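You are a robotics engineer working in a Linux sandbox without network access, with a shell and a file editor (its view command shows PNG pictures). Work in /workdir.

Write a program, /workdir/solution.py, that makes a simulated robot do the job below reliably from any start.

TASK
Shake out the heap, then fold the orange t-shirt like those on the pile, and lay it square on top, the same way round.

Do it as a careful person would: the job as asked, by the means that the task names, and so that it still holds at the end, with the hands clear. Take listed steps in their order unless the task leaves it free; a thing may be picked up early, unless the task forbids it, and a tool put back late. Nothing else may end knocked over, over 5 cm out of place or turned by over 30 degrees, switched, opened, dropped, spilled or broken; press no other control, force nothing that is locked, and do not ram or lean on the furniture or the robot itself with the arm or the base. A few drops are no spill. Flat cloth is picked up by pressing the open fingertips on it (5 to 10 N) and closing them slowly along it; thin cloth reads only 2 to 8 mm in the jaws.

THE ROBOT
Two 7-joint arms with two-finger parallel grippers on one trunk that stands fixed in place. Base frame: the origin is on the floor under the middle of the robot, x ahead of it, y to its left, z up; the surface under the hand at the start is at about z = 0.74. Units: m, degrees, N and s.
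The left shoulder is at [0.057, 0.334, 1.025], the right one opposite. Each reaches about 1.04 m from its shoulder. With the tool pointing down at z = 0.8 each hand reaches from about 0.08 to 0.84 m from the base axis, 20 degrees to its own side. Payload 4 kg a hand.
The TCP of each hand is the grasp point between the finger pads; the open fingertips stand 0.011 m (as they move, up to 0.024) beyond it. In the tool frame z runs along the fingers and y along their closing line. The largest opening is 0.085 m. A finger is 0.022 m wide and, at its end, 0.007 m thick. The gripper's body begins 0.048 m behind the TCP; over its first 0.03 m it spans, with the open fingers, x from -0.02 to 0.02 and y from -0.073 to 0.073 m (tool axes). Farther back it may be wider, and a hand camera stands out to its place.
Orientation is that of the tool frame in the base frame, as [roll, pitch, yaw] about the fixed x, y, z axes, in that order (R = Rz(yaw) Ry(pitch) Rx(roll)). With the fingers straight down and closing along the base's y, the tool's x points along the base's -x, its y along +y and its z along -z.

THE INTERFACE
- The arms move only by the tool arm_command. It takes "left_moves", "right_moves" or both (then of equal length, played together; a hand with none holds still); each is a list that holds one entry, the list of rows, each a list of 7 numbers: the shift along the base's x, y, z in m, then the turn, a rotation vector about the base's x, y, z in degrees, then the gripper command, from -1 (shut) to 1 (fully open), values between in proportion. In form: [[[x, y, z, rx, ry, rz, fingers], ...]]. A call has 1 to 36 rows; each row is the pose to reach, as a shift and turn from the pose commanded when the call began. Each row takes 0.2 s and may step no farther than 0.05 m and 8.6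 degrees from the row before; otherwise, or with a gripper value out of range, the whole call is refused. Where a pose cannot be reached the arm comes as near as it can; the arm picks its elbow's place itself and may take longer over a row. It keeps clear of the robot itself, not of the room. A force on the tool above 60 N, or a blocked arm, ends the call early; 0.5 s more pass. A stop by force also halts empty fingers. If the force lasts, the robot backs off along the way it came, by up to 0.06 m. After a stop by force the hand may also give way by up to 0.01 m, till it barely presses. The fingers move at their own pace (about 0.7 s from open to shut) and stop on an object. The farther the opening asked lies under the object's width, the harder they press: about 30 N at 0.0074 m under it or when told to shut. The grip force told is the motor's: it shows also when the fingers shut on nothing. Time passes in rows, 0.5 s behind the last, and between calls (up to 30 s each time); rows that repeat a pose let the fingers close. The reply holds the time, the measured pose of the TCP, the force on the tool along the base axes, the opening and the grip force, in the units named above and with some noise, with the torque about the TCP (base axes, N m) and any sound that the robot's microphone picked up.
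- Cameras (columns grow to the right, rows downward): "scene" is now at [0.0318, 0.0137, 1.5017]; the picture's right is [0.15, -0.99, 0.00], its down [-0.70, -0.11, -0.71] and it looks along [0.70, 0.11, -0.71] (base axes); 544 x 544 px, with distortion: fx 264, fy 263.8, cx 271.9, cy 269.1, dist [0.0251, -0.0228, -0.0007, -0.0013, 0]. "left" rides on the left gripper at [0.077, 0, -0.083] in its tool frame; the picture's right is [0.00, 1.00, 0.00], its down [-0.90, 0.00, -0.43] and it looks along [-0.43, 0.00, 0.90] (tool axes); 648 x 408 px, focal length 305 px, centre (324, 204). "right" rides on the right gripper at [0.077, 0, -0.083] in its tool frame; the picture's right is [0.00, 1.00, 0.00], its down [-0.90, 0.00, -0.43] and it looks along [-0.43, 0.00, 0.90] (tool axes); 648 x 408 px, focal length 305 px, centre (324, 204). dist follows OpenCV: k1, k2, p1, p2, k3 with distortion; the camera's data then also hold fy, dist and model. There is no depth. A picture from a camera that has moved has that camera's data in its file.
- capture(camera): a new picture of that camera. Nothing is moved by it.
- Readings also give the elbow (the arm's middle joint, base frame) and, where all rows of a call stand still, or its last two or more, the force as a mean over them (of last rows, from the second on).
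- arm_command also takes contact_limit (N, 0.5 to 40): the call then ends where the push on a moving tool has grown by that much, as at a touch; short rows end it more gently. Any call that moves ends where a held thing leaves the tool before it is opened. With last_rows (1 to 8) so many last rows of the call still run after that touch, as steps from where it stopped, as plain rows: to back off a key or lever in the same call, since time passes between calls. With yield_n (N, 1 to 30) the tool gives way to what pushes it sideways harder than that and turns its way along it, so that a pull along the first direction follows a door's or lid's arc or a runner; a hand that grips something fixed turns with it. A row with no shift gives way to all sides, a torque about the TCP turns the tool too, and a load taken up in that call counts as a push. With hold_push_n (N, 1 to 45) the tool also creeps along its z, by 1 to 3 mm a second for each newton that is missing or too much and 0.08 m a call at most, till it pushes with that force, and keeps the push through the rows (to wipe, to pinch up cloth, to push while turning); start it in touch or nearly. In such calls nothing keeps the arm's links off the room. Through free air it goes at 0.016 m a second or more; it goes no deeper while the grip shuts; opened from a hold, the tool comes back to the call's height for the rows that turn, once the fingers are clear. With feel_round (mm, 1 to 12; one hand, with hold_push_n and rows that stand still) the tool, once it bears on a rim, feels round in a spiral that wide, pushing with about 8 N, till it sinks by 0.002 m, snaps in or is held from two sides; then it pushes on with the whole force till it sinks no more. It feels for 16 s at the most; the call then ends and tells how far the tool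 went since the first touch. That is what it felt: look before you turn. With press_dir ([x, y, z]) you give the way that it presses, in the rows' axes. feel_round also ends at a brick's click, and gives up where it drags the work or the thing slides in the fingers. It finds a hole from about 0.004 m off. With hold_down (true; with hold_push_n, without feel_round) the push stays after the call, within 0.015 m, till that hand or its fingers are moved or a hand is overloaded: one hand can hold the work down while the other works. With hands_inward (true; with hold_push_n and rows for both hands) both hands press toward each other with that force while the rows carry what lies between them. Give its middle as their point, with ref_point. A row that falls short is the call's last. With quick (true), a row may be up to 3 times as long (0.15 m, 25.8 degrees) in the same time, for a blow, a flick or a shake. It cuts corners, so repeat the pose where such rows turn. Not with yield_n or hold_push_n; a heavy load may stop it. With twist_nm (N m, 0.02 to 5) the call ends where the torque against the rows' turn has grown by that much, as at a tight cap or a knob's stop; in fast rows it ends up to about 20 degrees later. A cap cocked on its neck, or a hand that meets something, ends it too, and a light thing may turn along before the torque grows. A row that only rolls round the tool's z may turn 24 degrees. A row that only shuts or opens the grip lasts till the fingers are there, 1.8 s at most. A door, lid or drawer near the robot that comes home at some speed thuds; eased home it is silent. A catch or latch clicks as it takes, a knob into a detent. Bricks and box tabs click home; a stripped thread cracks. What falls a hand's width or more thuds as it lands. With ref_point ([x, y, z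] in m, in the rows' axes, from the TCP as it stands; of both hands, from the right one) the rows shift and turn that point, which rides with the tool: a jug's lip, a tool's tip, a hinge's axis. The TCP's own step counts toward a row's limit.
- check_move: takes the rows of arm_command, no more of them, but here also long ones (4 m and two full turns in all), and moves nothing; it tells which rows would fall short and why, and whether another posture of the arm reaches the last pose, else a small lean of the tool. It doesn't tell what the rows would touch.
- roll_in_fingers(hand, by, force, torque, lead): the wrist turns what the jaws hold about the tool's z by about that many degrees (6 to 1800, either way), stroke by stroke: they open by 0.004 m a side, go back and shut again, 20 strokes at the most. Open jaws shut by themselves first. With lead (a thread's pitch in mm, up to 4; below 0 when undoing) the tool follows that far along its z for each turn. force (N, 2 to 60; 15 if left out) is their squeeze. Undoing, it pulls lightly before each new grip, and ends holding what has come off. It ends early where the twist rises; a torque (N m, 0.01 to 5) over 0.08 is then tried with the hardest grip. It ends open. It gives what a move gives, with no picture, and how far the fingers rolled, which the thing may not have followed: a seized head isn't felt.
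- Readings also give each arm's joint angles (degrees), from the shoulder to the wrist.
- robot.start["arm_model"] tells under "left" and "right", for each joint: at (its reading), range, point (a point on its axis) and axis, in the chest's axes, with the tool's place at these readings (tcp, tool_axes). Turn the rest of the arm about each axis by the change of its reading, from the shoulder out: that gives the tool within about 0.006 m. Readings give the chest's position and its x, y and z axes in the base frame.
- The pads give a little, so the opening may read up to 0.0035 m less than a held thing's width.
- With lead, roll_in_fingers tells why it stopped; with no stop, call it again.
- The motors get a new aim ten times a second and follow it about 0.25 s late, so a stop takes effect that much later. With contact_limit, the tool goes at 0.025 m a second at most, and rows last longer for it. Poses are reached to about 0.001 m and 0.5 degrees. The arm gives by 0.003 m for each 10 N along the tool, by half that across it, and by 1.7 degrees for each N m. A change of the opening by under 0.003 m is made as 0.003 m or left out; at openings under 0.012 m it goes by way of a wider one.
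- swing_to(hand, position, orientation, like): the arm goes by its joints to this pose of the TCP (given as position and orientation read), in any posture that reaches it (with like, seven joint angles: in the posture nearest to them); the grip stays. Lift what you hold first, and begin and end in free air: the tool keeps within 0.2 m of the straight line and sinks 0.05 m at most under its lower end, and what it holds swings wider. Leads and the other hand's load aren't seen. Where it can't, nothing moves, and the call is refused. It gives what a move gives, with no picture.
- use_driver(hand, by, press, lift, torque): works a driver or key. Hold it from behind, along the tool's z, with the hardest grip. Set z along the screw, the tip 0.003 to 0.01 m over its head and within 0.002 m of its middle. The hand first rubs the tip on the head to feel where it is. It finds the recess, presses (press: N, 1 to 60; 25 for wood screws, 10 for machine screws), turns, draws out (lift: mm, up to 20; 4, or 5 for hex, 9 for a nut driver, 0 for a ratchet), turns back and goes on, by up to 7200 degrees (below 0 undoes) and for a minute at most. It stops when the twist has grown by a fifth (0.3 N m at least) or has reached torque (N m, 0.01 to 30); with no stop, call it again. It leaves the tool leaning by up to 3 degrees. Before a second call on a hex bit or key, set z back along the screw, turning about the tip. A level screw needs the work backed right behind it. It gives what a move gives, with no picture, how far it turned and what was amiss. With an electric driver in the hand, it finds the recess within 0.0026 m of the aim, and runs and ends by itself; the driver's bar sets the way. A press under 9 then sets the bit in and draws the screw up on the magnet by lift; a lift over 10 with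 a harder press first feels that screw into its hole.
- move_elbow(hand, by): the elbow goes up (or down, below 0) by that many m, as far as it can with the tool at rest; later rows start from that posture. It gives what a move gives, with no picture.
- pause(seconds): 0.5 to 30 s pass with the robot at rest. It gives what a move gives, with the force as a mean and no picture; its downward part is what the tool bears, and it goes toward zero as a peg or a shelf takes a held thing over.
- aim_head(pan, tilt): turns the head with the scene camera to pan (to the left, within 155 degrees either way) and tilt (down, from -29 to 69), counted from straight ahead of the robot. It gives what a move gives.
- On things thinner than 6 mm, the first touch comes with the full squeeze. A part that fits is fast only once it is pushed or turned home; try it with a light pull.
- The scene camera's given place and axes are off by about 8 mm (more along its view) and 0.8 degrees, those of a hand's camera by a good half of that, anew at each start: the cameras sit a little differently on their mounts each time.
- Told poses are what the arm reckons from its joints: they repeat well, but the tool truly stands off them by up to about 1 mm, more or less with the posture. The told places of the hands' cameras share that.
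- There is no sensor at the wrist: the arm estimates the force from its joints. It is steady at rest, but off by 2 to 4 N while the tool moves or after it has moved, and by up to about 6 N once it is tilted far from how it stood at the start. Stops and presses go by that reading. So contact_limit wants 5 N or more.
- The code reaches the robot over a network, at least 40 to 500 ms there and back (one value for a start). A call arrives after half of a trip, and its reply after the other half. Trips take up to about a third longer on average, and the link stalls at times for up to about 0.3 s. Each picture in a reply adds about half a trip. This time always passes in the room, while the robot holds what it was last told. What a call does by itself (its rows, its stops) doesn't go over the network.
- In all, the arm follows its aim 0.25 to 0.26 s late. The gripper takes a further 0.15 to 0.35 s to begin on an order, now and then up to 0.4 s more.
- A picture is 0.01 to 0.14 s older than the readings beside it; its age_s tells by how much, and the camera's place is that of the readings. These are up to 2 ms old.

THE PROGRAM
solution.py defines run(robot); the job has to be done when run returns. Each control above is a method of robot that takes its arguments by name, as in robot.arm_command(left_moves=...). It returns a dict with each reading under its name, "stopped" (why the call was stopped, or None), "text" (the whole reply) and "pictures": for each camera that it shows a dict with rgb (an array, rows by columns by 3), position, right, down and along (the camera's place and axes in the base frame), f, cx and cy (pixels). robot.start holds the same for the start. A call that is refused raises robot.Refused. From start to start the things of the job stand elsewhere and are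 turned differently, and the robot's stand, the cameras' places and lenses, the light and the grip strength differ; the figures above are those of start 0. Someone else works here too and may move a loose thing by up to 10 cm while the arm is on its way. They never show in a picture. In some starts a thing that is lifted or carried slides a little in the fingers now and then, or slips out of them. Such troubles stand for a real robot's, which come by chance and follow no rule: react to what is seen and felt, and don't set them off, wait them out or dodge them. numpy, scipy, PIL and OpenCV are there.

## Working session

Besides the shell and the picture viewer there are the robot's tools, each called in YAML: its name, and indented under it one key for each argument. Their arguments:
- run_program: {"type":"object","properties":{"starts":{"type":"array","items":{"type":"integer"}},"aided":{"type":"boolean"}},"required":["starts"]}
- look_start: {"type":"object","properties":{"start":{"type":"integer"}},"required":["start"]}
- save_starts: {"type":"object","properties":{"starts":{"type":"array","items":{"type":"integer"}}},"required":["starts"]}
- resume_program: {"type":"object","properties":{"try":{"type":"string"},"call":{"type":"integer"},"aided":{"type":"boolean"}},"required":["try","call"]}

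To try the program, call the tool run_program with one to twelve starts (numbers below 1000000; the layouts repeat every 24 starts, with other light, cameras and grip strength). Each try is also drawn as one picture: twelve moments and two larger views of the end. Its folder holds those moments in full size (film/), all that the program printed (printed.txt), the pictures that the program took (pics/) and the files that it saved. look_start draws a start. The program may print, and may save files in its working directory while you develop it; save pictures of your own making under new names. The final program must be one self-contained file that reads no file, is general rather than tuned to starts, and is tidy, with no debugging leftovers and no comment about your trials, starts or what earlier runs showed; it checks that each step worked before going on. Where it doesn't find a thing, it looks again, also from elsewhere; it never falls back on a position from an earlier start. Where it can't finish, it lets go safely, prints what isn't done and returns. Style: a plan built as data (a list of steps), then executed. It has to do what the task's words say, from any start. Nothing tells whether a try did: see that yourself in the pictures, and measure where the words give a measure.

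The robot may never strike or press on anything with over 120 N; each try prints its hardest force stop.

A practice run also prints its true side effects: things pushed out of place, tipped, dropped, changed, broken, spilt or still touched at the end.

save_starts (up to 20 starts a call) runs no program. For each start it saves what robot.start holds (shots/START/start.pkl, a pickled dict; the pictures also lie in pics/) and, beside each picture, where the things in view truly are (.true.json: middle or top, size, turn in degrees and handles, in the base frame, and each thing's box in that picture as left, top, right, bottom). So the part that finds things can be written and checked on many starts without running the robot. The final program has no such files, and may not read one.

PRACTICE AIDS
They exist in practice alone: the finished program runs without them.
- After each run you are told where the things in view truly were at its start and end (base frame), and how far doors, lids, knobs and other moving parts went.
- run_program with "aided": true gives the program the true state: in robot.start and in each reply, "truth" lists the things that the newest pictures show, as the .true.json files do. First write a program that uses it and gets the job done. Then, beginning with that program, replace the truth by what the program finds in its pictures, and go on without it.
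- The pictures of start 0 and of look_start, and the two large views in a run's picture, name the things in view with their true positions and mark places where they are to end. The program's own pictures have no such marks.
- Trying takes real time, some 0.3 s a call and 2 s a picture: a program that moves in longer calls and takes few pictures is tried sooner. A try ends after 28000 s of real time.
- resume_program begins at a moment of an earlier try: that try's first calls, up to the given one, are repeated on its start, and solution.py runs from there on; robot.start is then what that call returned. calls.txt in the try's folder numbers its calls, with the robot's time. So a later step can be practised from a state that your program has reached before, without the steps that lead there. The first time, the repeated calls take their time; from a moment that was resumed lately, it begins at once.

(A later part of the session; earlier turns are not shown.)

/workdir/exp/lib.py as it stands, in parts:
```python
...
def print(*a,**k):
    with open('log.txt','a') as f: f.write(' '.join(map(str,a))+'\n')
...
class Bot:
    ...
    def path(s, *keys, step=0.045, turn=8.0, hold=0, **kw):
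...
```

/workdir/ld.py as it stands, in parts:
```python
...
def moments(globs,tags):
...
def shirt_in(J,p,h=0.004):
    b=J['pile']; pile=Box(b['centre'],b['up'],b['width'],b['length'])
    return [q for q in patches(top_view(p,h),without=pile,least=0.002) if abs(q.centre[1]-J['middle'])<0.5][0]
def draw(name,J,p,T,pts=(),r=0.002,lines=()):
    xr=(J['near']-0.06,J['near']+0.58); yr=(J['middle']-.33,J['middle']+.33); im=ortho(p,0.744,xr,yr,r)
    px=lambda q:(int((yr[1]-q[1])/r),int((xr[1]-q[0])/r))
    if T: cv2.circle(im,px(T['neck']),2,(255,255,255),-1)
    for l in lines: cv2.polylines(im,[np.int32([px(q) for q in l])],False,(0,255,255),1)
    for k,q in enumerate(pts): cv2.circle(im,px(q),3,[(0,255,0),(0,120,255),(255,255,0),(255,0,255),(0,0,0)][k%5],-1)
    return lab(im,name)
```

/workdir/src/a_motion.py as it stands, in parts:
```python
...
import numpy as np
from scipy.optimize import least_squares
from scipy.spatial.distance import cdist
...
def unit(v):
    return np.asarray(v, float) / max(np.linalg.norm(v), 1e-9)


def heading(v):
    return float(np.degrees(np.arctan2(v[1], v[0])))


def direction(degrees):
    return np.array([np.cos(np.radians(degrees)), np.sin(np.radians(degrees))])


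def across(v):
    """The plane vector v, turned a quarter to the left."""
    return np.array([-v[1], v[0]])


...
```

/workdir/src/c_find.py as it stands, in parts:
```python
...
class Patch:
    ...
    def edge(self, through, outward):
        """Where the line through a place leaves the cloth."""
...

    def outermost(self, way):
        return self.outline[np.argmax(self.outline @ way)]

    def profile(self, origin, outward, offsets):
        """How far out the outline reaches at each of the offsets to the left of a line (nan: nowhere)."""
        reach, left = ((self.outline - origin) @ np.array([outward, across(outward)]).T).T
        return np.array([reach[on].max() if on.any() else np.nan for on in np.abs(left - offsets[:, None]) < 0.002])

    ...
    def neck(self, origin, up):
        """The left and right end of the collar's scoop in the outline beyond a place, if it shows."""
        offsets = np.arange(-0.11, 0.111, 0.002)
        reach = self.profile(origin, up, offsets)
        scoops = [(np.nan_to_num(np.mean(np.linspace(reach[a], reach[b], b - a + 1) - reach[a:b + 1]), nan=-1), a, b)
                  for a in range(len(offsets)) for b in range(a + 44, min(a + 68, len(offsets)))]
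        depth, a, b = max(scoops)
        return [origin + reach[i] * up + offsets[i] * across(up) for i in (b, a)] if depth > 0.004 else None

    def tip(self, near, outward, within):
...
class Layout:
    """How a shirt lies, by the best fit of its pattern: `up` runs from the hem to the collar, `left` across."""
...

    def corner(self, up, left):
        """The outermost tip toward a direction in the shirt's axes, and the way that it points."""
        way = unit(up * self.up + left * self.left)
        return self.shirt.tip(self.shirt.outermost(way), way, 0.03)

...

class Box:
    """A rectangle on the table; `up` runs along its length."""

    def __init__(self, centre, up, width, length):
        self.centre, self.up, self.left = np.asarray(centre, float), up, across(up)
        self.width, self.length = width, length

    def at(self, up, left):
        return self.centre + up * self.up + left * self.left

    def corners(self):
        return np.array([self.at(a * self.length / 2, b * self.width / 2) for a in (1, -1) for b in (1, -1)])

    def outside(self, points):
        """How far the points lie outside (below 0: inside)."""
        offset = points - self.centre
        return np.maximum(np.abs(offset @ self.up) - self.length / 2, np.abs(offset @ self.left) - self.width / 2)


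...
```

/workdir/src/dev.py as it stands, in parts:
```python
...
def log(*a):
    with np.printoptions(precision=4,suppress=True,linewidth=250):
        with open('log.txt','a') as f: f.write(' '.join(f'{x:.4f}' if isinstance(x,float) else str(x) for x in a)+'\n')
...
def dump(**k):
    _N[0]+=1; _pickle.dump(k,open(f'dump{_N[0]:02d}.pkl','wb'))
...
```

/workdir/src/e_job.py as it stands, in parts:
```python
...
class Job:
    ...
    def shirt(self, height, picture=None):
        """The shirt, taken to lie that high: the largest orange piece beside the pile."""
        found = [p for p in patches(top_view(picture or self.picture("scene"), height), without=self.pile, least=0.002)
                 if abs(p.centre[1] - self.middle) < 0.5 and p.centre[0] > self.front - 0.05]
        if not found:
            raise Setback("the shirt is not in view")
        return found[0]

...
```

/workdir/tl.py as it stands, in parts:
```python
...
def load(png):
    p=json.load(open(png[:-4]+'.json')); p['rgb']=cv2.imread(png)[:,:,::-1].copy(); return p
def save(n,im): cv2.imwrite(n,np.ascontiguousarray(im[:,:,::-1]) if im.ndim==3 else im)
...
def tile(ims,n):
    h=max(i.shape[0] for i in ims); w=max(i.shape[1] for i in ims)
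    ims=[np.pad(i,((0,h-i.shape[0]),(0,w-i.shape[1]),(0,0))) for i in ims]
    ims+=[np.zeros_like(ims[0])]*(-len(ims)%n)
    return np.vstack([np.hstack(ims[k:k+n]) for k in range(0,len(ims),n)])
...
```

View /workdir/view/b.png

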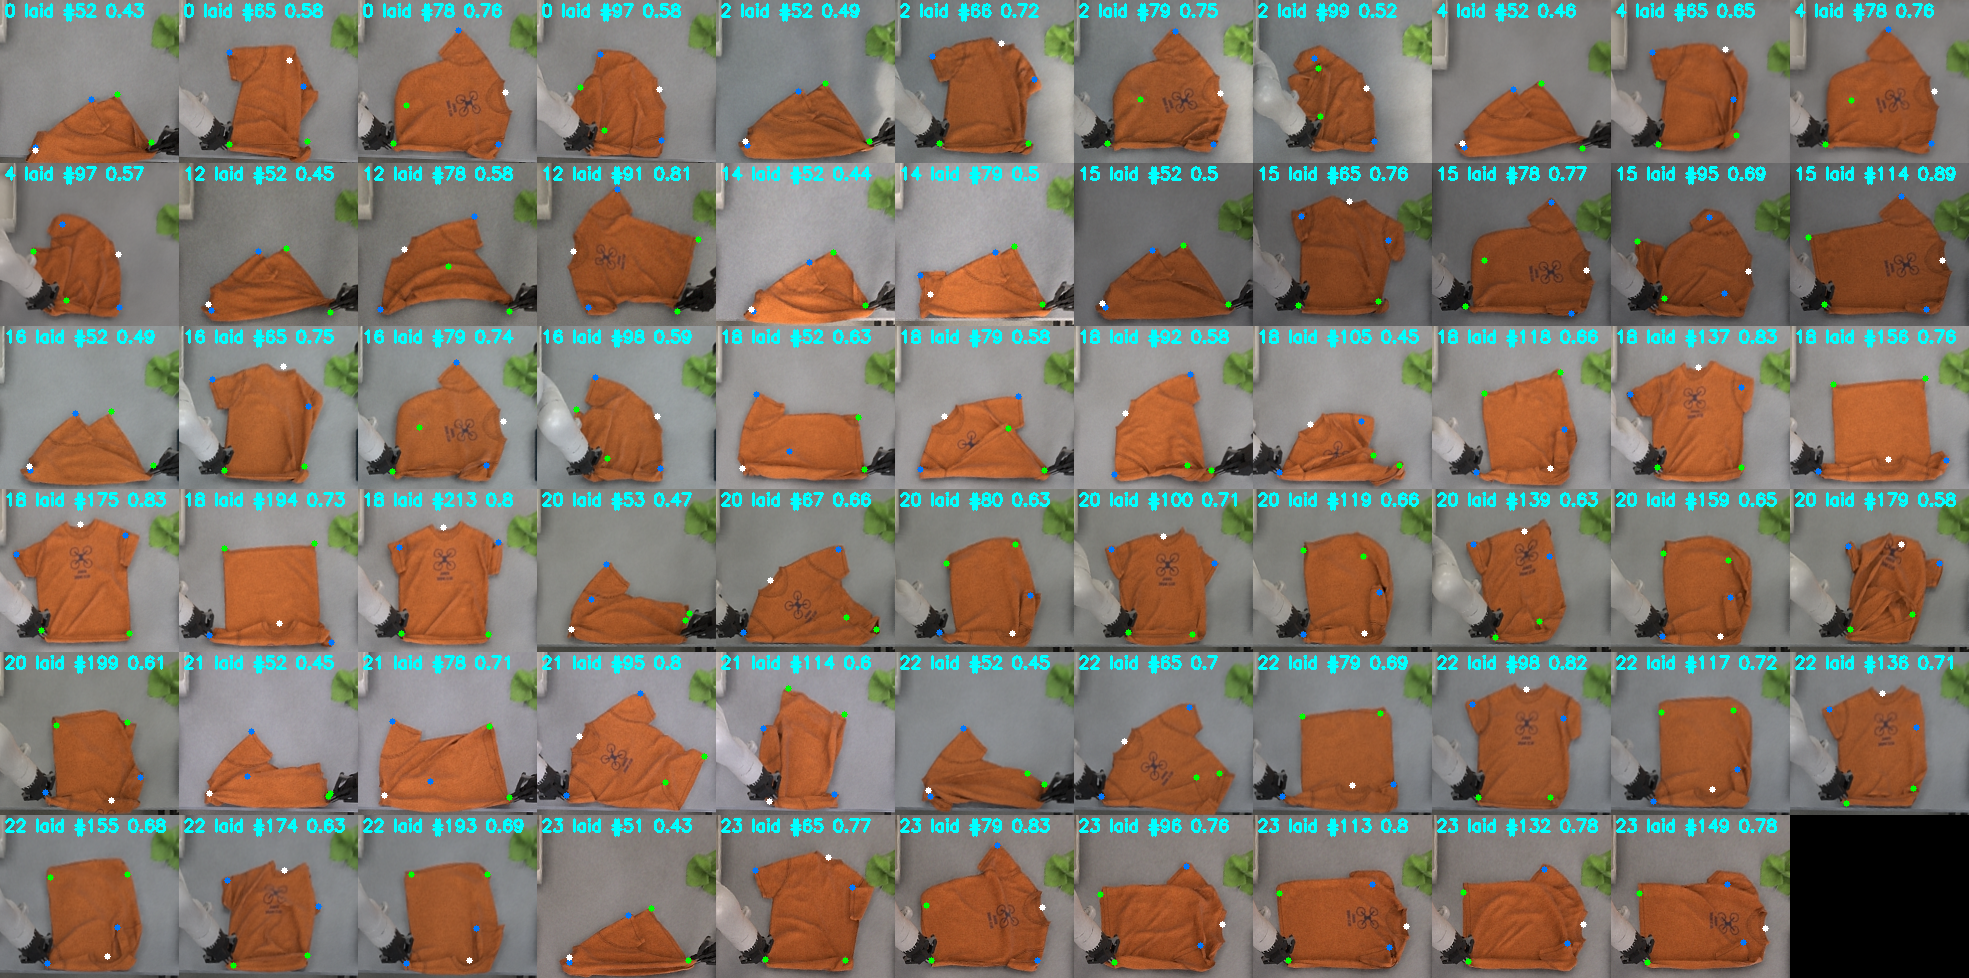

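View /workdir/view/a.png

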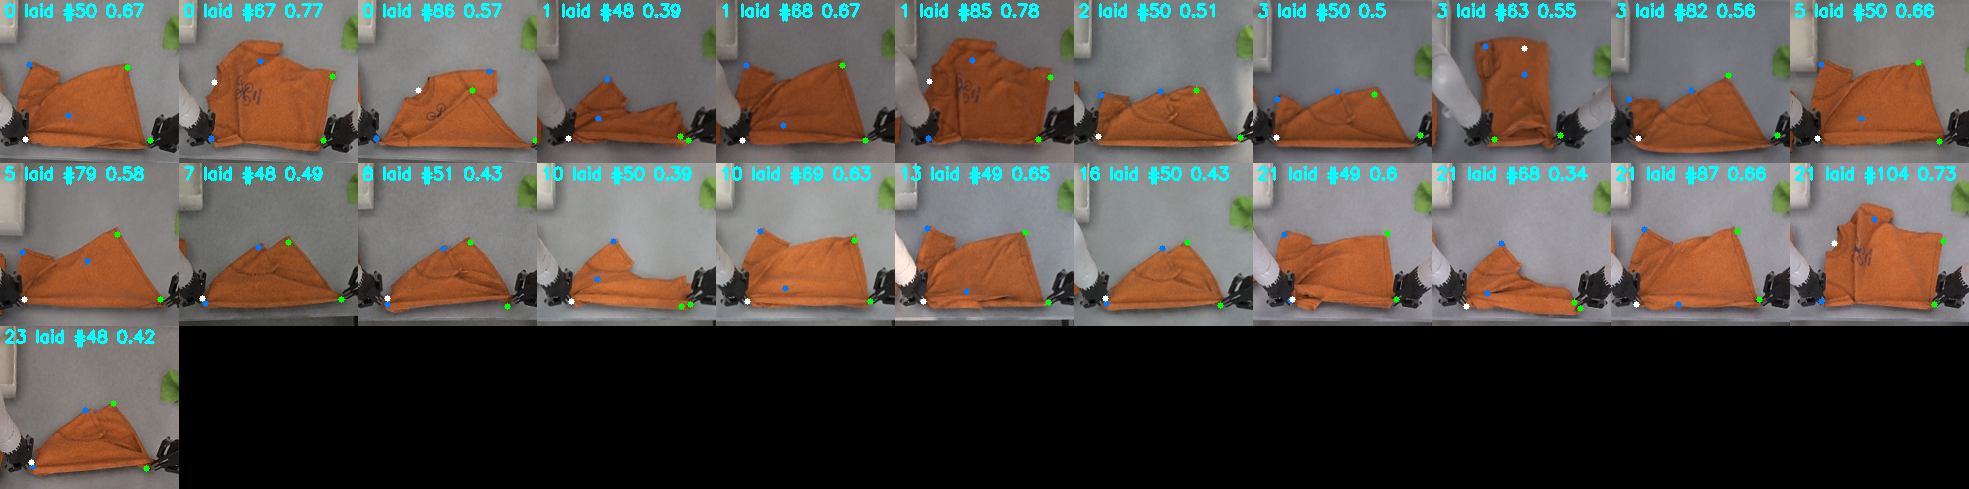

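```bash
cd /workdir; python - <<'P'
p='src/c_find.py'; s=open(p).read()
s=s.replace('''    def outermost(self, way):''','''    def corners(self):
        """The outline's sharp convex corners, counter-clockwise, as places in `outline`."""
        back, ahead = (np.roll(self.outline, k, axis=0) - self.outline for k in (16, -16))
        turn = np.degrees(np.arctan2(back[:, 1] * ahead[:, 0] - back[:, 0] * ahead[:, 1], -np.sum(back * ahead, axis=1)))
        peaks = (turn > 52) & (turn == maximum_filter1d(turn, 31, mode="wrap"))
        return np.flatnonzero(peaks)

    def outermost(self, way):''')
a=s.index('    def corner(self, up, left):'); b=s.index('class Box:')
s=s[:a]+'''    def hem(self):
        """The right and the left hem corner, if the whole hem shows."""
        outline, corners = self.shirt.outline, self.shirt.corners()
        found = []
        for a, b in zip(corners, np.roll(corners, -1)):
            between, chord = np.roll(outline, -a, axis=0)[:(b - a) % len(outline) + 1], outline[b] - outline[a]
            inward = across(unit(chord))
            if 0.25 < np.linalg.norm(chord) < 0.39 and np.abs((between - outline[a]) @ inward).max() < 0.025:
                found.append((inward @ self.up, b, a))
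        return list(outline[list(max(found)[1:])]) if found and max(found)[0] > 0.6 else None

    def side(self, offset):
        """The hem end and the shoulder end of the line that far left of the middle, if the left side lies flat."""
        corners = self.shirt.outline[self.shirt.corners()]
        neck = self.shirt.neck(self.centre if self.chest is None else self.chest, self.up)
        if neck is None or not len(corners):
            log("   no neck")
            return None
        corner = corners[np.argmax(corners @ (self.left - self.up))]
        up = Rotation.from_euler("z", 15.5, degrees=True).apply([*unit(neck[0] - corner), 0])[:2]
        left = across(up)
        seam = self.shirt.profile(corner, left, np.linspace(-0.02, -0.17, 16))
        log("   side", np.linalg.norm(neck[0] - corner), np.abs(seam).max(), heading(up), heading(neck[0] - neck[1]) - 90, self.chest is not None and (corner - self.chest) @ left)
        if not (0.42 < np.linalg.norm(neck[0] - corner) < 0.51 and np.abs(seam).max() < 0.035):
            return None
        return [self.shirt.edge(corner - (0.177 - offset) * left, -up), self.shirt.edge(neck[0] + (offset - 0.058) * left, up)]


'''+s[b:]
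open(p,'w').write(s)
p='src/a_motion.py'; s=open(p).read()
s=s.replace("from scipy.optimize","from scipy.ndimage import maximum_filter1d\nfrom scipy.optimize")
open(p,'w').write(s)
P
cat > /tmp/mkD.py <<'P'
import sys; sys.path.insert(0,'/workdir')
from ld import *
D=[dict(n=n,J=J,p=p,T=T) for n,J,p,T in moments(sys.argv[1],'laid')]
pickle.dump(D,open(sys.argv[2],'wb')); print(len(D))
P
python /tmp/mkD.py '016_*' /tmp/D16.pkl
cat > /tmp/v5.py <<'P'
import sys,time; sys.path.insert(0,'/workdir')
import ld
from ld import *
out=[]; ld.log=lambda *a:out.append(' '.join(f'{x:.3f}' if isinstance(x,float) else str(x) for x in a))
D=pickle.load(open(sys.argv[1],'rb')); ims=[]
for d in D[eval('slice('+(sys.argv[2] if len(sys.argv)>2 else 'None')+')')]:
    T=d['T']; H=np.array(T['own_corners'][:2])[:,:2]; ta=heading(np.array(T['neck'][:2])-H.mean(0))
    s=shirt_in(d['J'],d['p']); L=Layout(s,direction(90*round(ta/90))); out.clear()
    hem=L.hem()
    try: sd=L.side(0.165)
    except Setback: sd=None
    print(d['n'],f'a{s.area:.3f} up{heading(L.up):.0f}/{ta:.0f}','HEM' if hem else '','SIDE' if sd else '',*out)
    ims.append(draw(d['n'],d['J'],d['p'],None,s.outline[s.corners()][:0],0.0033,[l for l in (hem,sd) if l]))
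    xr=(d['J']['near']-0.06,d['J']['near']+0.58); yr=(d['J']['middle']-.33,d['J']['middle']+.33)
    for q in s.outline[s.corners()]: cv2.circle(ims[-1],(int((yr[1]-q[1])/0.0033),int((xr[1]-q[0])/0.0033)),2,(0,255,0),-1)
save('/workdir/view/a.png',tile(ims,10))
P
python /tmp/v5.py /tmp/D16.pkl
```

```text
46
016.0#50 a0.084 up-48/-107      no neck
016.0#61 a0.084 up-84/-91      no neck
016.0#72 a0.081 up-90/-102      side 0.403 0.009 -90.409 -83.418 False
016.0#99 a0.104 up36/60      side 0.251 0.022 -0.131 47.676 False
016.0#110 a0.102 up36/66      side 0.237 0.033 8.988 52.125 False
016.2#50 a0.086 up-48/-105      no neck
016.2#77 a0.094 up-102/-108      no neck
016.2#104 a0.102 up-54/-59      side 0.463 0.049 -32.309 -43.483 0.127
016.4#50 a0.090 up-78/-102      side 0.474 0.053 -74.037 -77.907 False
016.4#77 a0.109 up-54/-53      side 0.459 0.047 -32.319 -43.323 0.128
016.4#105 a0.113 up-36/-57      side 0.455 0.047 -37.585 -48.149 0.132
016.5#50 a0.092 up-78/-104      side 0.454 0.048 -76.317 -77.175 False
016.5#78 a0.093 up-84/-103  SIDE    side 0.460 0.007 -85.210 -78.352 False
016.5#106 a0.083 up-96/-107      no neck
016.7#49 a0.084 up-48/-105      no neck
016.7#76 a0.094 up-96/-107      no neck
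016.7#103 a0.120 up-78/-83  SIDE    side 0.478 0.032 -69.606 -79.181 False
016.8#50 a0.086 up-54/-106      side 0.439 0.078 -51.485 -55.721 False
016.8#77 a0.067 up-162/-105 HEM     side 0.245 0.103 -166.282 -190.149 False
016.8#89 a0.085 up-102/-71 HEM     side 0.363 0.078 -109.444 -96.205 False
016.8#101 a0.087 up-102/-69 HEM     side 0.337 0.022 -103.087 -94.142 False
016.8#113 a0.085 up-102/-64      no neck
016.8#125 a0.088 up-30/-62  SIDE    side 0.430 0.029 -28.555 -66.283 False
016.13#49 a0.081 up-78/-103      side 0.372 0.059 -86.970 -77.907 False
016.13#76 a0.082 up-90/-101      side 0.437 0.064 -81.341 -97.765 False
016.13#103 a0.103 up-48/-60      side 0.469 0.036 -33.917 -58.622 False
016.13#114 a0.107 up-36/-59  SIDE    side 0.461 0.030 -29.659 -42.820 False
016.13#126 a0.143 up-78/-73 HEM     side 0.401 0.022 -70.012 -67.380 0.166
016.15#50 a0.084 up-84/-105      side 0.373 0.062 -90.595 -79.502 False
016.15#77 a0.091 up-90/-105      no neck
016.16#50 a0.083 up-54/-105      no neck
016.16#77 a0.095 up-96/-109      no neck
016.16#104 a0.045 up-24/-99      side 0.254 0.100 -34.414 -31.163 False
016.16#116 a0.056 up-174/-83 HEM     side 0.154 0.068 -160.943 -176.675 False
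016.21#50 a0.084 up-48/-98      no neck
016.21#77 a0.060 up-48/-94      side 0.378 0.053 -46.826 -36.256 False
016.21#104 a0.099 up-96/-106      no neck
016.22#50 a0.084 up-48/-107      no neck
016.22#61 a0.082 up-90/-94      no neck
016.22#72 a0.086 up-90/-101      side 0.410 0.015 -89.748 -90.000 False
016.22#84 a0.109 up0/19      no neck
016.22#95 a0.111 up-96/-105 HEM     side 0.415 0.007 -98.930 -102.519 False
016.23#49 a0.099 up-102/-106      no neck
016.23#61 a0.125 up6/12      no neck
016.23#74 a0.137 up-66/-66      side 0.410 0.020 -52.663 -64.712 False
016.23#87 a0.139 up-72/-82      side 0.349 0.041 -83.362 -64.139 False
```

View /workdir/view/a.png

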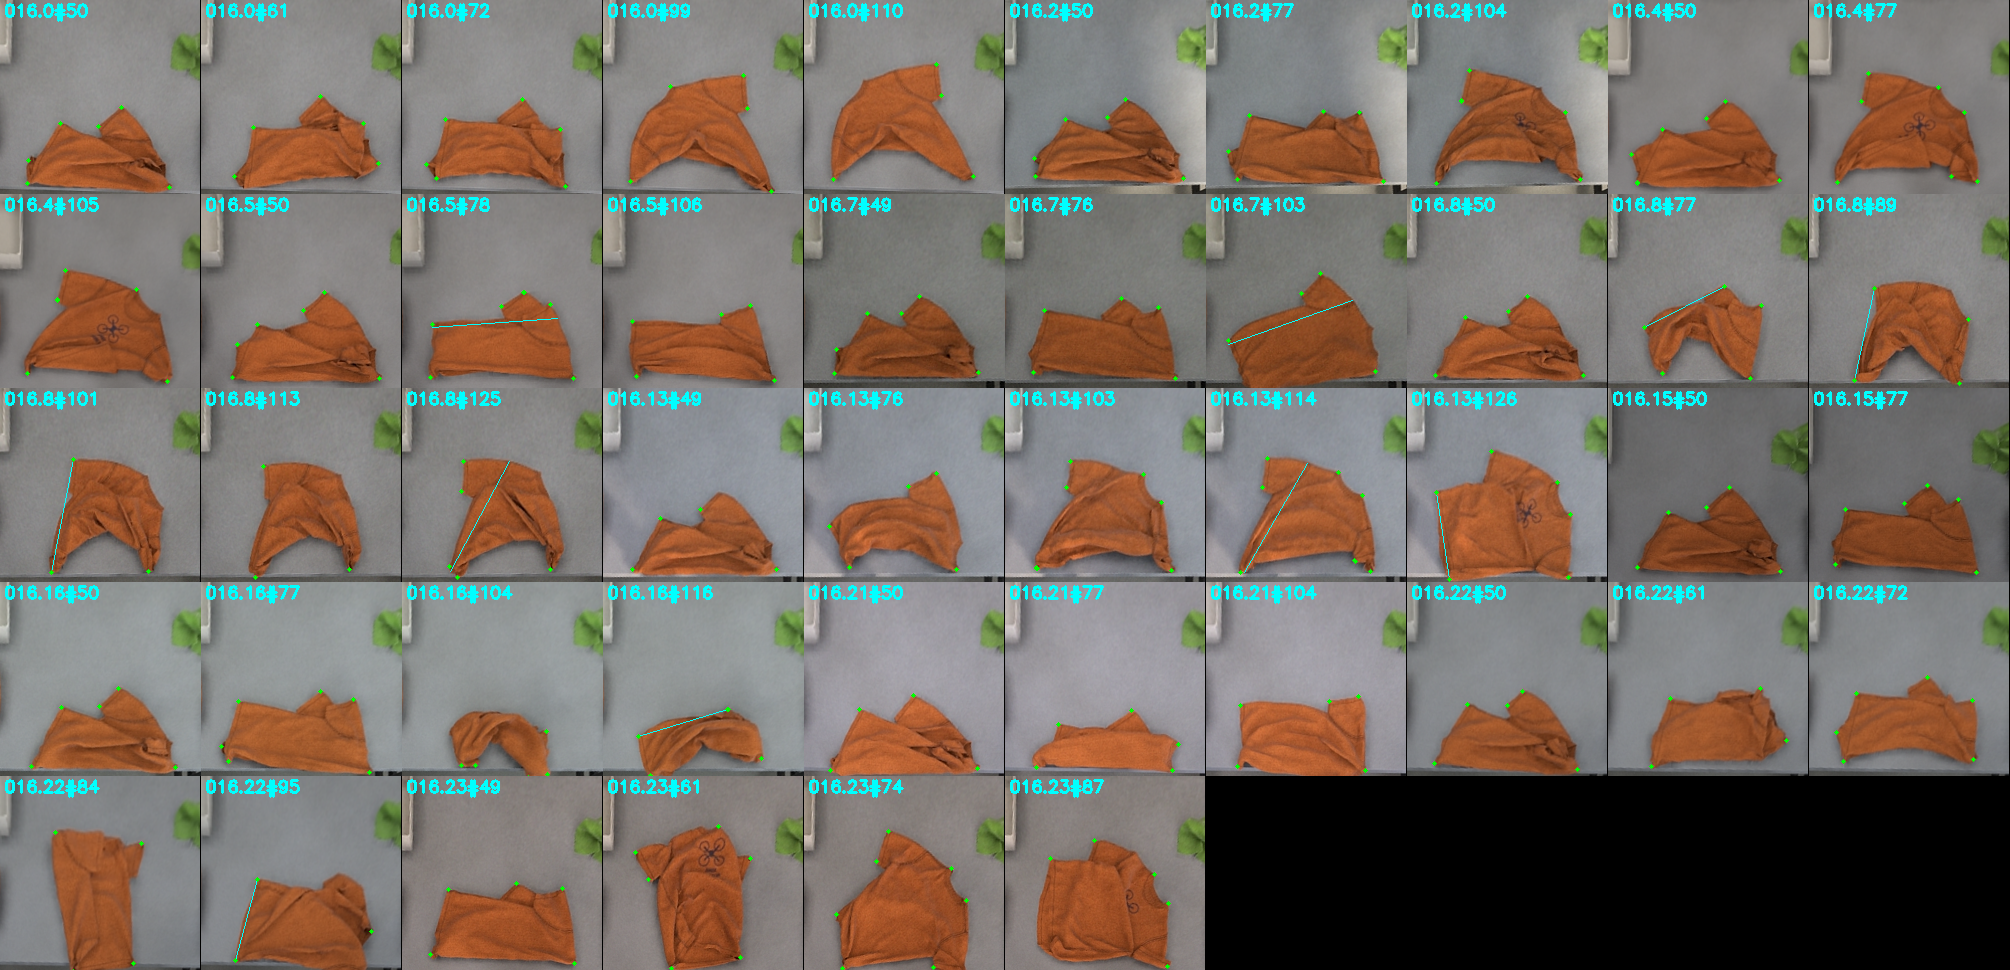

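```bash
cd /workdir; python - <<'P'
p='src/c_find.py'; s=open(p).read()
s=s.replace('''    def profile(self, origin''','''    def walk(self, start, distance, way):
        """The place on the outline that far from a start, to the side of `way`."""
        ring = self.outline[np.abs(np.linalg.norm(self.outline - start, axis=1) - distance) < 0.0016]
        return ring[np.argmax(ring @ way)]

    def profile(self, origin''')
s=s.replace("        depth, a, b = max(scoops)\n","        depth, a, b = max(scoops)\n        log('   neck depth', depth, (b - a) * 0.002)\n")
a=s.index('    def side(self, offset):'); b=s.index('class Box:')
s=s[:a]+'''    def side(self):
        """The left hem corner, the seam's direction and the left end of the neck, if the left side lies open."""
        corners = self.shirt.outline[self.shirt.corners()]
        neck = self.shirt.neck(self.centre if self.chest is None else self.chest, self.up)
        if neck is None or not len(corners) or self.shirt.area < 0.097:
            return None
        corner = corners[np.argmax(corners @ (self.left - self.up))]
        seam = np.array([self.shirt.walk(corner, distance, self.up + self.left) for distance in np.linspace(0.03, 0.18, 11)])
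        up = unit(seam[-1] - seam[0])
        along, inward = (neck[0] - corner) @ up, (corner - neck[0]) @ across(up)
        bent = np.abs((seam - corner) @ across(up)).mean()
        log("   side", along, inward, bent, heading(up), heading(neck[0] - neck[1]) - 90, self.chest is not None and (corner - self.chest) @ across(up))
        return (corner, up, neck[0]) if 0.34 < along < 0.5 and 0.05 < inward < 0.27 and bent < 0.014 else None


'''+s[b:]
s=s.replace('''np.abs((between - outline[a]) @ inward).max() < 0.025:''','''np.abs((between - outline[a]) @ inward).mean() < 0.012:
                log("   hem", np.linalg.norm(chord), np.abs((between - outline[a]) @ inward).mean(), np.abs((between - outline[a]) @ inward).max(), inward @ self.up)''')
open(p,'w').write(s)
s=open('/tmp/v5.py').read()
s=s.replace("try: sd=L.side(0.165)","try: sd=L.side(); sd=sd and [sd[0],s.walk(sd[2],0.11,L.left)]")
s=s.replace("    print(d['n']","    if hem or sd or len(out)>1: print(d['n']")
open('/tmp/v5.py','w').write(s)
P
python /tmp/v5.py /tmp/D16.pkl | sed 's/  */ /g'; python /tmp/v5.py /tmp/D.pkl 0,60 | sed 's/  */ /g'
```

```text
016.0#99 a0.104 up36/60 neck depth 0.005 0.092 side 0.250 0.022 0.013 -10.713 47.676 False
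016.0#110 a0.102 up36/66 neck depth 0.004 0.108 side 0.237 0.005 0.014 -5.332 52.125 False
016.2#104 a0.102 up-54/-59 neck depth 0.008 0.108 side 0.415 0.205 0.020 -21.523 -43.483 0.184
016.4#77 a0.109 up-54/-53 neck depth 0.010 0.104 side 0.418 0.188 0.024 -23.587 -43.323 0.172
016.4#105 a0.113 up-36/-57 neck depth 0.009 0.102 side 0.421 0.170 0.030 -31.088 -48.149 0.163
016.5#78 a0.093 up-84/-103 hem 0.257 0.009 0.017 -0.981 neck depth 0.005 0.088
016.5#106 a0.083 up-96/-107 hem 0.259 0.003 0.007 -0.913 neck depth -0.021 0.088
016.7#103 a0.120 up-78/-83 neck depth 0.006 0.088 side 0.444 0.176 0.016 -63.435 -79.181 False
016.8#77 a0.067 up-162/-105 HEM hem 0.295 0.009 0.021 0.986 neck depth 0.045 0.134
016.8#89 a0.085 up-102/-71 HEM hem 0.309 0.007 0.022 1.000 neck depth 0.005 0.088
016.8#101 a0.087 up-102/-69 HEM hem 0.379 0.008 0.019 1.000 neck depth 0.004 0.134
016.13#103 a0.103 up-48/-60 hem 0.282 0.011 0.036 0.458 neck depth 0.014 0.100 side 0.437 0.172 0.019 -27.897 -58.622 False
016.13#114 a0.107 up-36/-59 hem 0.252 0.010 0.017 -0.674 neck depth 0.011 0.100 side 0.430 0.167 0.014 -23.886 -42.820 False
016.13#126 a0.143 up-78/-73 HEM hem 0.291 0.010 0.019 0.998 neck depth 0.013 0.106 side 0.375 0.142 0.017 -64.799 -67.380 0.188
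016.16#116 a0.056 up-174/-83 HEM hem 0.309 0.011 0.024 0.982 neck depth 0.022 0.134
016.21#104 a0.099 up-96/-106 hem 0.294 0.011 0.035 0.152 neck depth 0.002 0.088
016.22#61 a0.082 up-90/-94 hem 0.298 0.011 0.028 0.121 neck depth -0.017 0.088
016.22#84 a0.109 up0/19 hem 0.287 0.010 0.021 -0.991 neck depth 0.003 0.098
016.22#95 a0.111 up-96/-105 HEM SIDE hem 0.276 0.006 0.012 0.987 neck depth 0.012 0.100 side 0.403 0.098 0.002 -100.713 -102.519 False
016.23#61 a0.125 up6/12 hem 0.303 0.008 0.027 0.141 hem 0.330 0.010 0.022 0.201 hem 0.285 0.009 0.018 -0.980 neck depth 0.001 0.088
016.23#74 a0.137 up-66/-66 SIDE neck depth 0.017 0.114 side 0.386 0.140 0.004 -48.240 -64.712 False
016.23#87 a0.139 up-72/-82 neck depth 0.017 0.102 side 0.289 0.196 0.031 -64.759 -64.139 False
011.0#50 a0.120 up108/107 HEM hem 0.315 0.003 0.006 0.998 neck depth 0.001 0.102
011.0#67 a0.146 up72/77 HEM SIDE hem 0.386 0.007 0.018 0.274 hem 0.298 0.002 0.008 0.994 neck depth 0.010 0.114 side 0.440 0.136 0.008 81.656 70.920 0.171
011.0#86 a0.103 up42/74 neck depth 0.012 0.104 side 0.199 0.009 0.007 -28.610 41.168 False
011.1#68 a0.115 up108/108 HEM hem 0.312 0.001 0.005 1.000 neck depth 0.005 0.092 side 0.092 -0.011 0.007 91.528 -179.262 False
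011.1#85 a0.141 up84/77 HEM SIDE hem 0.273 0.002 0.011 0.999 neck depth 0.006 0.104 side 0.445 0.150 0.011 86.186 73.554 0.188
011.3#50 a0.088 up120/100 HEM hem 0.252 0.006 0.015 0.996 neck depth 0.002 0.104
011.3#63 a0.098 up-24/2 hem 0.389 0.004 0.015 -0.462 hem 0.258 0.012 0.021 -0.910 neck depth 0.010 0.110 side 0.257 0.282 0.019 11.310 -87.692 False
011.3#82 a0.098 up120/106 HEM hem 0.297 0.003 0.007 0.998 neck depth -0.001 0.088
011.5#50 a0.125 up108/108 HEM hem 0.307 0.007 0.013 0.999 neck depth 0.003 0.088
011.5#79 a0.106 up120/106 HEM hem 0.337 0.003 0.012 1.000 neck depth 0.003 0.110
011.5#96 a0.144 up-6/-4 HEM SIDE hem 0.328 0.003 0.006 0.997 neck depth 0.014 0.104 side 0.415 0.106 0.008 -1.528 11.584 0.196
011.7#48 a0.085 up132/104 HEM hem 0.301 0.005 0.015 1.000 neck depth 0.002 0.088
011.8#51 a0.076 up126/103 HEM hem 0.286 0.010 0.016 0.999 neck depth 0.011 0.118
011.10#69 a0.109 up102/105 HEM hem 0.259 0.004 0.008 1.000 neck depth 0.013 0.088 side 0.027 -0.019 0.015 87.026 -180.580 False
011.13#49 a0.109 up108/107 HEM hem 0.276 0.004 0.011 1.000 neck depth 0.004 0.100 side 0.064 -0.014 0.010 90.754 -178.906 False
011.21#49 a0.099 up102/108 neck depth 0.017 0.088 side 0.366 -0.006 0.007 83.157 -251.566 False
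011.21#87 a0.113 up108/109 HEM hem 0.305 0.003 0.007 1.000 neck depth 0.008 0.088 side 0.063 -0.008 0.008 89.246 -178.163 False
011.21#104 a0.129 up84/74 HEM SIDE hem 0.386 0.005 0.014 0.074 hem 0.279 0.008 0.015 0.999 neck depth 0.014 0.098 side 0.402 0.173 0.004 84.668 65.946 0.190
011.23#48 a0.075 up120/105 HEM hem 0.266 0.004 0.014 0.995 neck depth 0.015 0.114
011.23#67 a0.115 up-18/-18 SIDE neck depth 0.005 0.088 side 0.419 0.171 0.002 -6.089 -23.345 False
014.0#52 a0.080 up126/108 HEM hem 0.322 0.007 0.020 0.191 hem 0.257 0.003 0.020 1.000 neck depth 0.003 0.088
014.0#65 a0.109 up-18/-14 SIDE neck depth 0.011 0.126 side 0.417 0.163 0.007 -12.200 -63.188 False
014.0#78 a0.144 up-72/-73 hem 0.370 0.007 0.020 0.395 neck depth 0.010 0.112 side 0.262 0.030 0.059 -108.869 -76.076 0.147
014.0#97 a0.101 up-60/-73 hem 0.279 0.011 0.022 0.573 neck depth 0.006 0.100 side 0.251 0.219 0.007 -30.964 -72.017 False
014.2#52 a0.087 up126/106 HEM hem 0.302 0.012 0.021 -0.105 hem 0.292 0.004 0.014 1.000 neck depth -0.000 0.092
014.2#66 a0.130 up-12/-10 SIDE neck depth 0.008 0.088 side 0.417 0.146 0.007 -4.574 -16.177 False
014.2#79 a0.136 up-66/-74 neck depth 0.009 0.108 side 0.257 0.397 0.003 1.528 -73.324 0.267
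014.4#52 a0.078 up126/106 HEM hem 0.274 0.005 0.018 0.998 neck depth 0.002 0.088
014.4#65 a0.114 up-12/-17 SIDE neck depth 0.006 0.090 side 0.399 0.139 0.005 -6.843 -16.270 False
014.4#78 a0.134 up-66/-72 hem 0.375 0.007 0.014 0.455 neck depth 0.008 0.112 side 0.247 0.389 0.006 1.528 -73.883 0.269
014.4#97 a0.091 up-66/-72 hem 0.273 0.007 0.020 0.485 neck depth -0.000 0.088
014.12#52 a0.078 up132/104 HEM hem 0.273 0.008 0.020 0.999 neck depth 0.001 0.092
014.12#78 a0.101 up48/62 neck depth 0.009 0.098 side 0.199 0.011 0.003 -12.938 47.405 False
014.12#91 a0.145 up72/78 HEM SIDE hem 0.269 0.007 0.013 1.000 neck depth 0.009 0.116 side 0.406 0.113 0.009 83.911 80.551 0.160
014.14#52 a0.080 up120/107 HEM hem 0.266 0.006 0.016 0.995 hem 0.321 0.004 0.010 0.024 neck depth -0.000 0.088
014.14#79 a0.090 up120/101 HEM hem 0.270 0.005 0.017 1.000 hem 0.372 0.011 0.034 0.249 neck depth 0.009 0.088
014.15#52 a0.091 up126/105 HEM hem 0.296 0.003 0.012 1.000 neck depth 0.004 0.118
014.15#65 a0.141 up0/-6 SIDE hem 0.262 0.008 0.020 0.115 neck depth 0.009 0.104 side 0.413 0.159 0.014 4.574 -7.667 False
014.15#78 a0.144 up-78/-84 neck depth 0.009 0.102 side 0.264 0.048 0.056 -110.638 -80.022 0.161
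014.15#95 a0.122 up-78/-91 hem 0.346 0.007 0.013 0.258 neck depth 0.005 0.102 side 0.401 0.147 0.027 -78.541 -86.552 False
014.15#114 a0.162 up-78/-85 SIDE neck depth 0.011 0.106 side 0.489 0.117 0.005 -79.287 -78.281 0.168
014.15#118 a0.173 up-78/-83 HEM SIDE hem 0.314 0.005 0.009 1.000 neck depth 0.010 0.104 side 0.489 0.120 0.002 -79.144 -79.364 0.171
014.16#52 a0.083 up126/105 HEM hem 0.277 0.004 0.012 1.000 neck depth 0.000 0.088
014.16#65 a0.132 up-6/-11 SIDE neck depth 0.009 0.090 side 0.414 0.153 0.009 -1.528 -11.259 False
014.16#79 a0.128 up-66/-74 neck depth 0.009 0.108 side 0.253 0.385 0.008 -0.764 -77.515 0.256
014.16#98 a0.089 up-54/-75 HEM hem 0.285 0.007 0.020 0.643 neck depth 0.002 0.090
014.18#79 a0.104 up36/68 neck depth 0.007 0.114 side 0.197 -0.016 0.017 -18.199 40.893 0.137
014.18#92 a0.104 up48/54 neck depth 0.007 0.108 side 0.193 -0.010 0.009 -2.261 60.583 False
014.18#105 a0.079 up48/65 hem 0.370 0.008 0.019 0.589 neck depth 0.006 0.108
014.18#118 a0.119 up-162/-162 HEM hem 0.282 0.005 0.009 1.000 neck depth 0.000 0.088
014.18#137 a0.148 up0/1 hem 0.344 0.010 0.023 0.105 neck depth 0.019 0.096 side 0.376 0.198 0.033 12.458 4.764 0.207
014.18#156 a0.137 up-174/-173 HEM hem 0.338 0.004 0.007 0.999 neck depth 0.001 0.088
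014.18#175 a0.151 up0/3 HEM hem 0.312 0.009 0.012 1.000 neck depth 0.017 0.102 side 0.409 0.178 0.014 12.938 5.599 0.198
```

View /workdir/view/a.png

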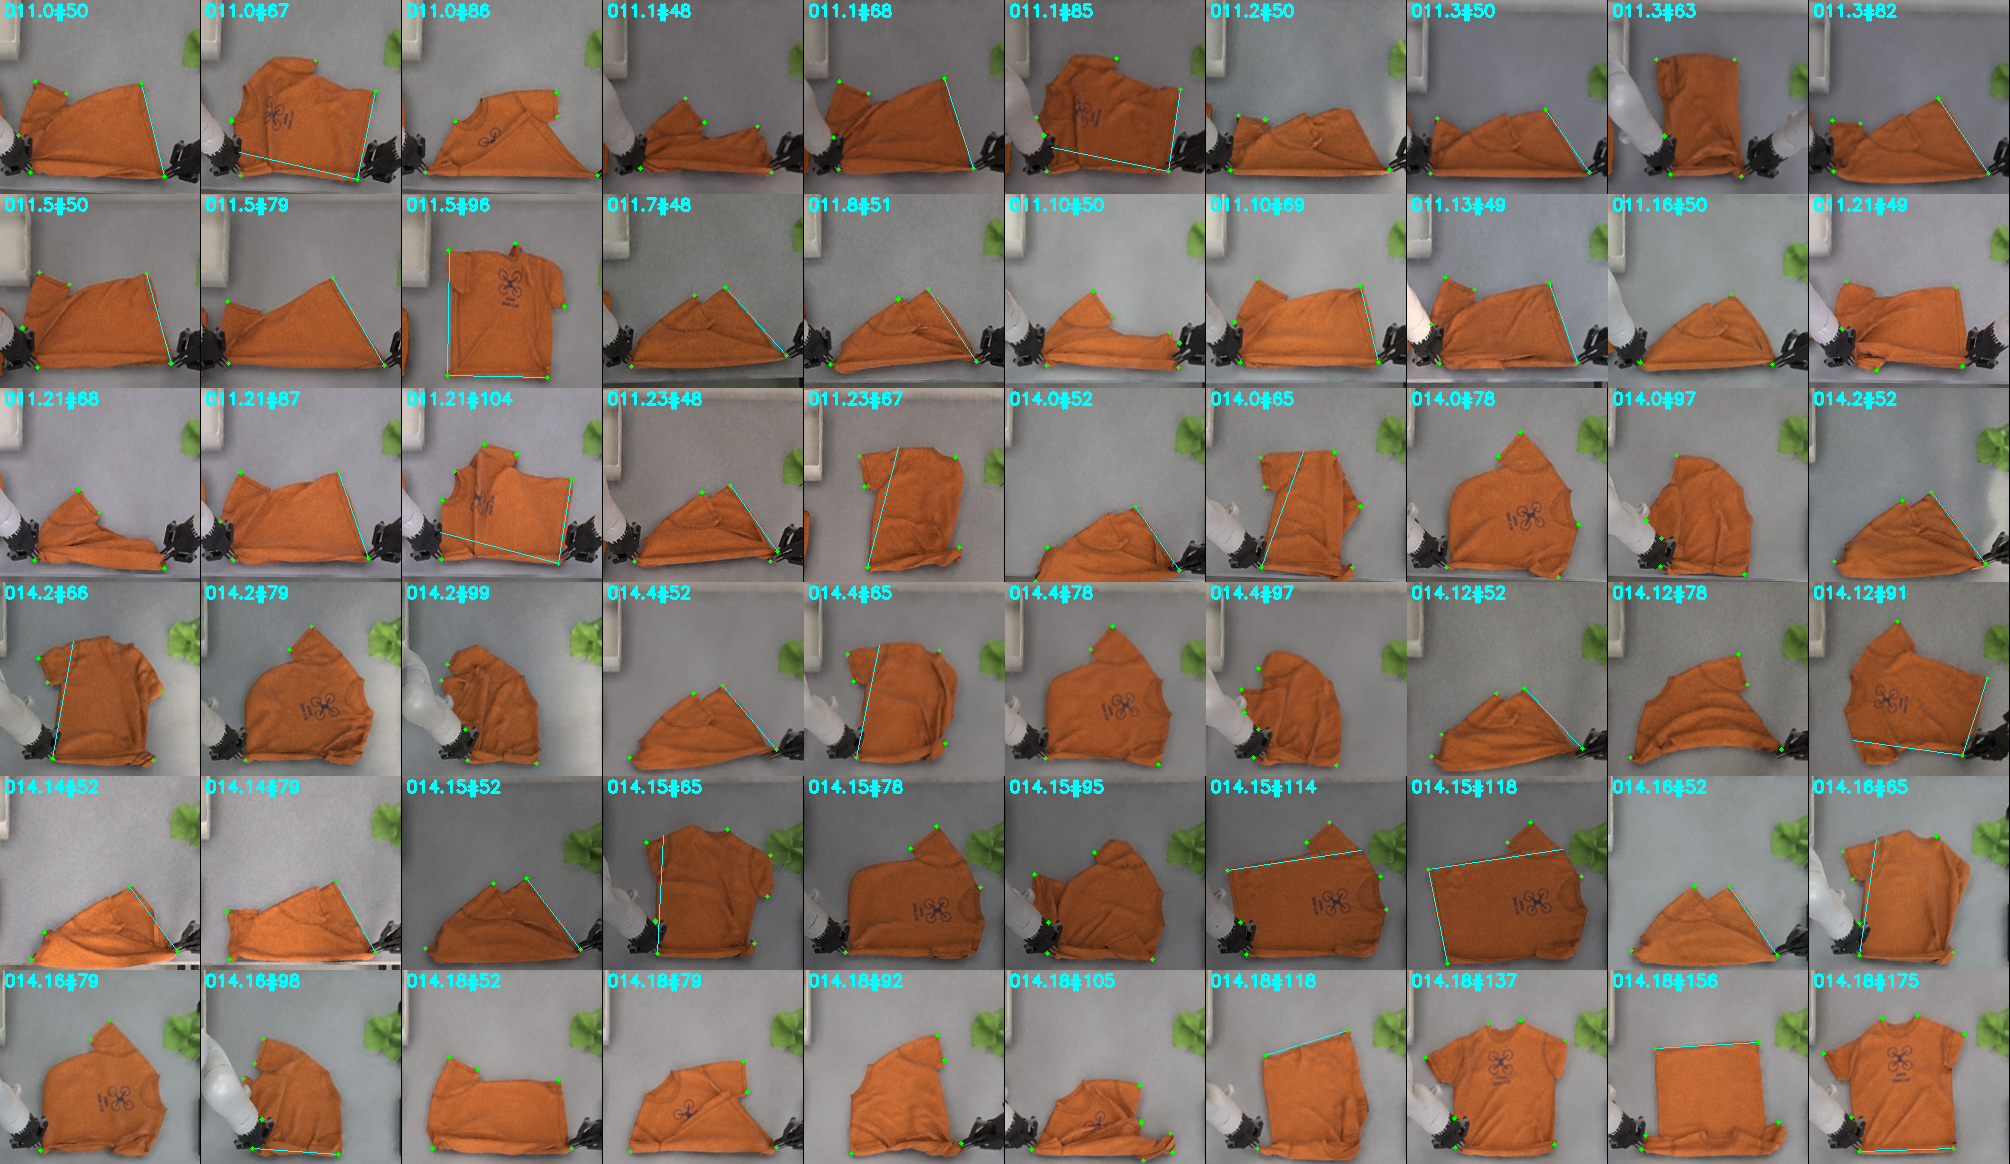

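```bash
cd /workdir; ls; ls src; wc -l src/*.py; cat src/mk.sh src/res.sh
```

```text
exp
kin.py
layouts.pkl
ld.py
lg.py
mock.py
mrun.py
pics
runs
shots
solution.py
src
start0
tl.py
view
vw.py
a_motion.py
b_vision.py
c_find.py
d_pattern.py
dev.py
e_job.py
f_steps.py
mk.sh
old
old2
res.sh
t1.py
t2.py
t3.py
t9.py
x1.py
  242 src/a_motion.py
  108 src/b_vision.py
  218 src/c_find.py
   76 src/d_pattern.py
   43 src/dev.py
  174 src/e_job.py
  226 src/f_steps.py
   14 src/t1.py
    0 src/t2.py
    5 src/t3.py
    3 src/t9.py
   41 src/x1.py
 1150 total
#!/bin/bash
cd /workdir/src; cat a_motion.py b_vision.py c_find.py e_job.py f_steps.py dev.py $1 > ../solution.py; python -c "exec(open('/workdir/solution.py').read())"
#!/bin/bash
# res.sh run step "python statements using job"
cd /workdir/src; python - "$1" "$2" "$3" <<'Q'
import sys
d=open(f'/workdir/runs/{sys.argv[1]}/job.pkl','rb').read()
open('t9.py','w').write(f'RESUME=({d!r},{sys.argv[2]!r},{sys.argv[3]!r}); CAP=(1e9,1e9)\n')
Q
./mk.sh t9.py
```

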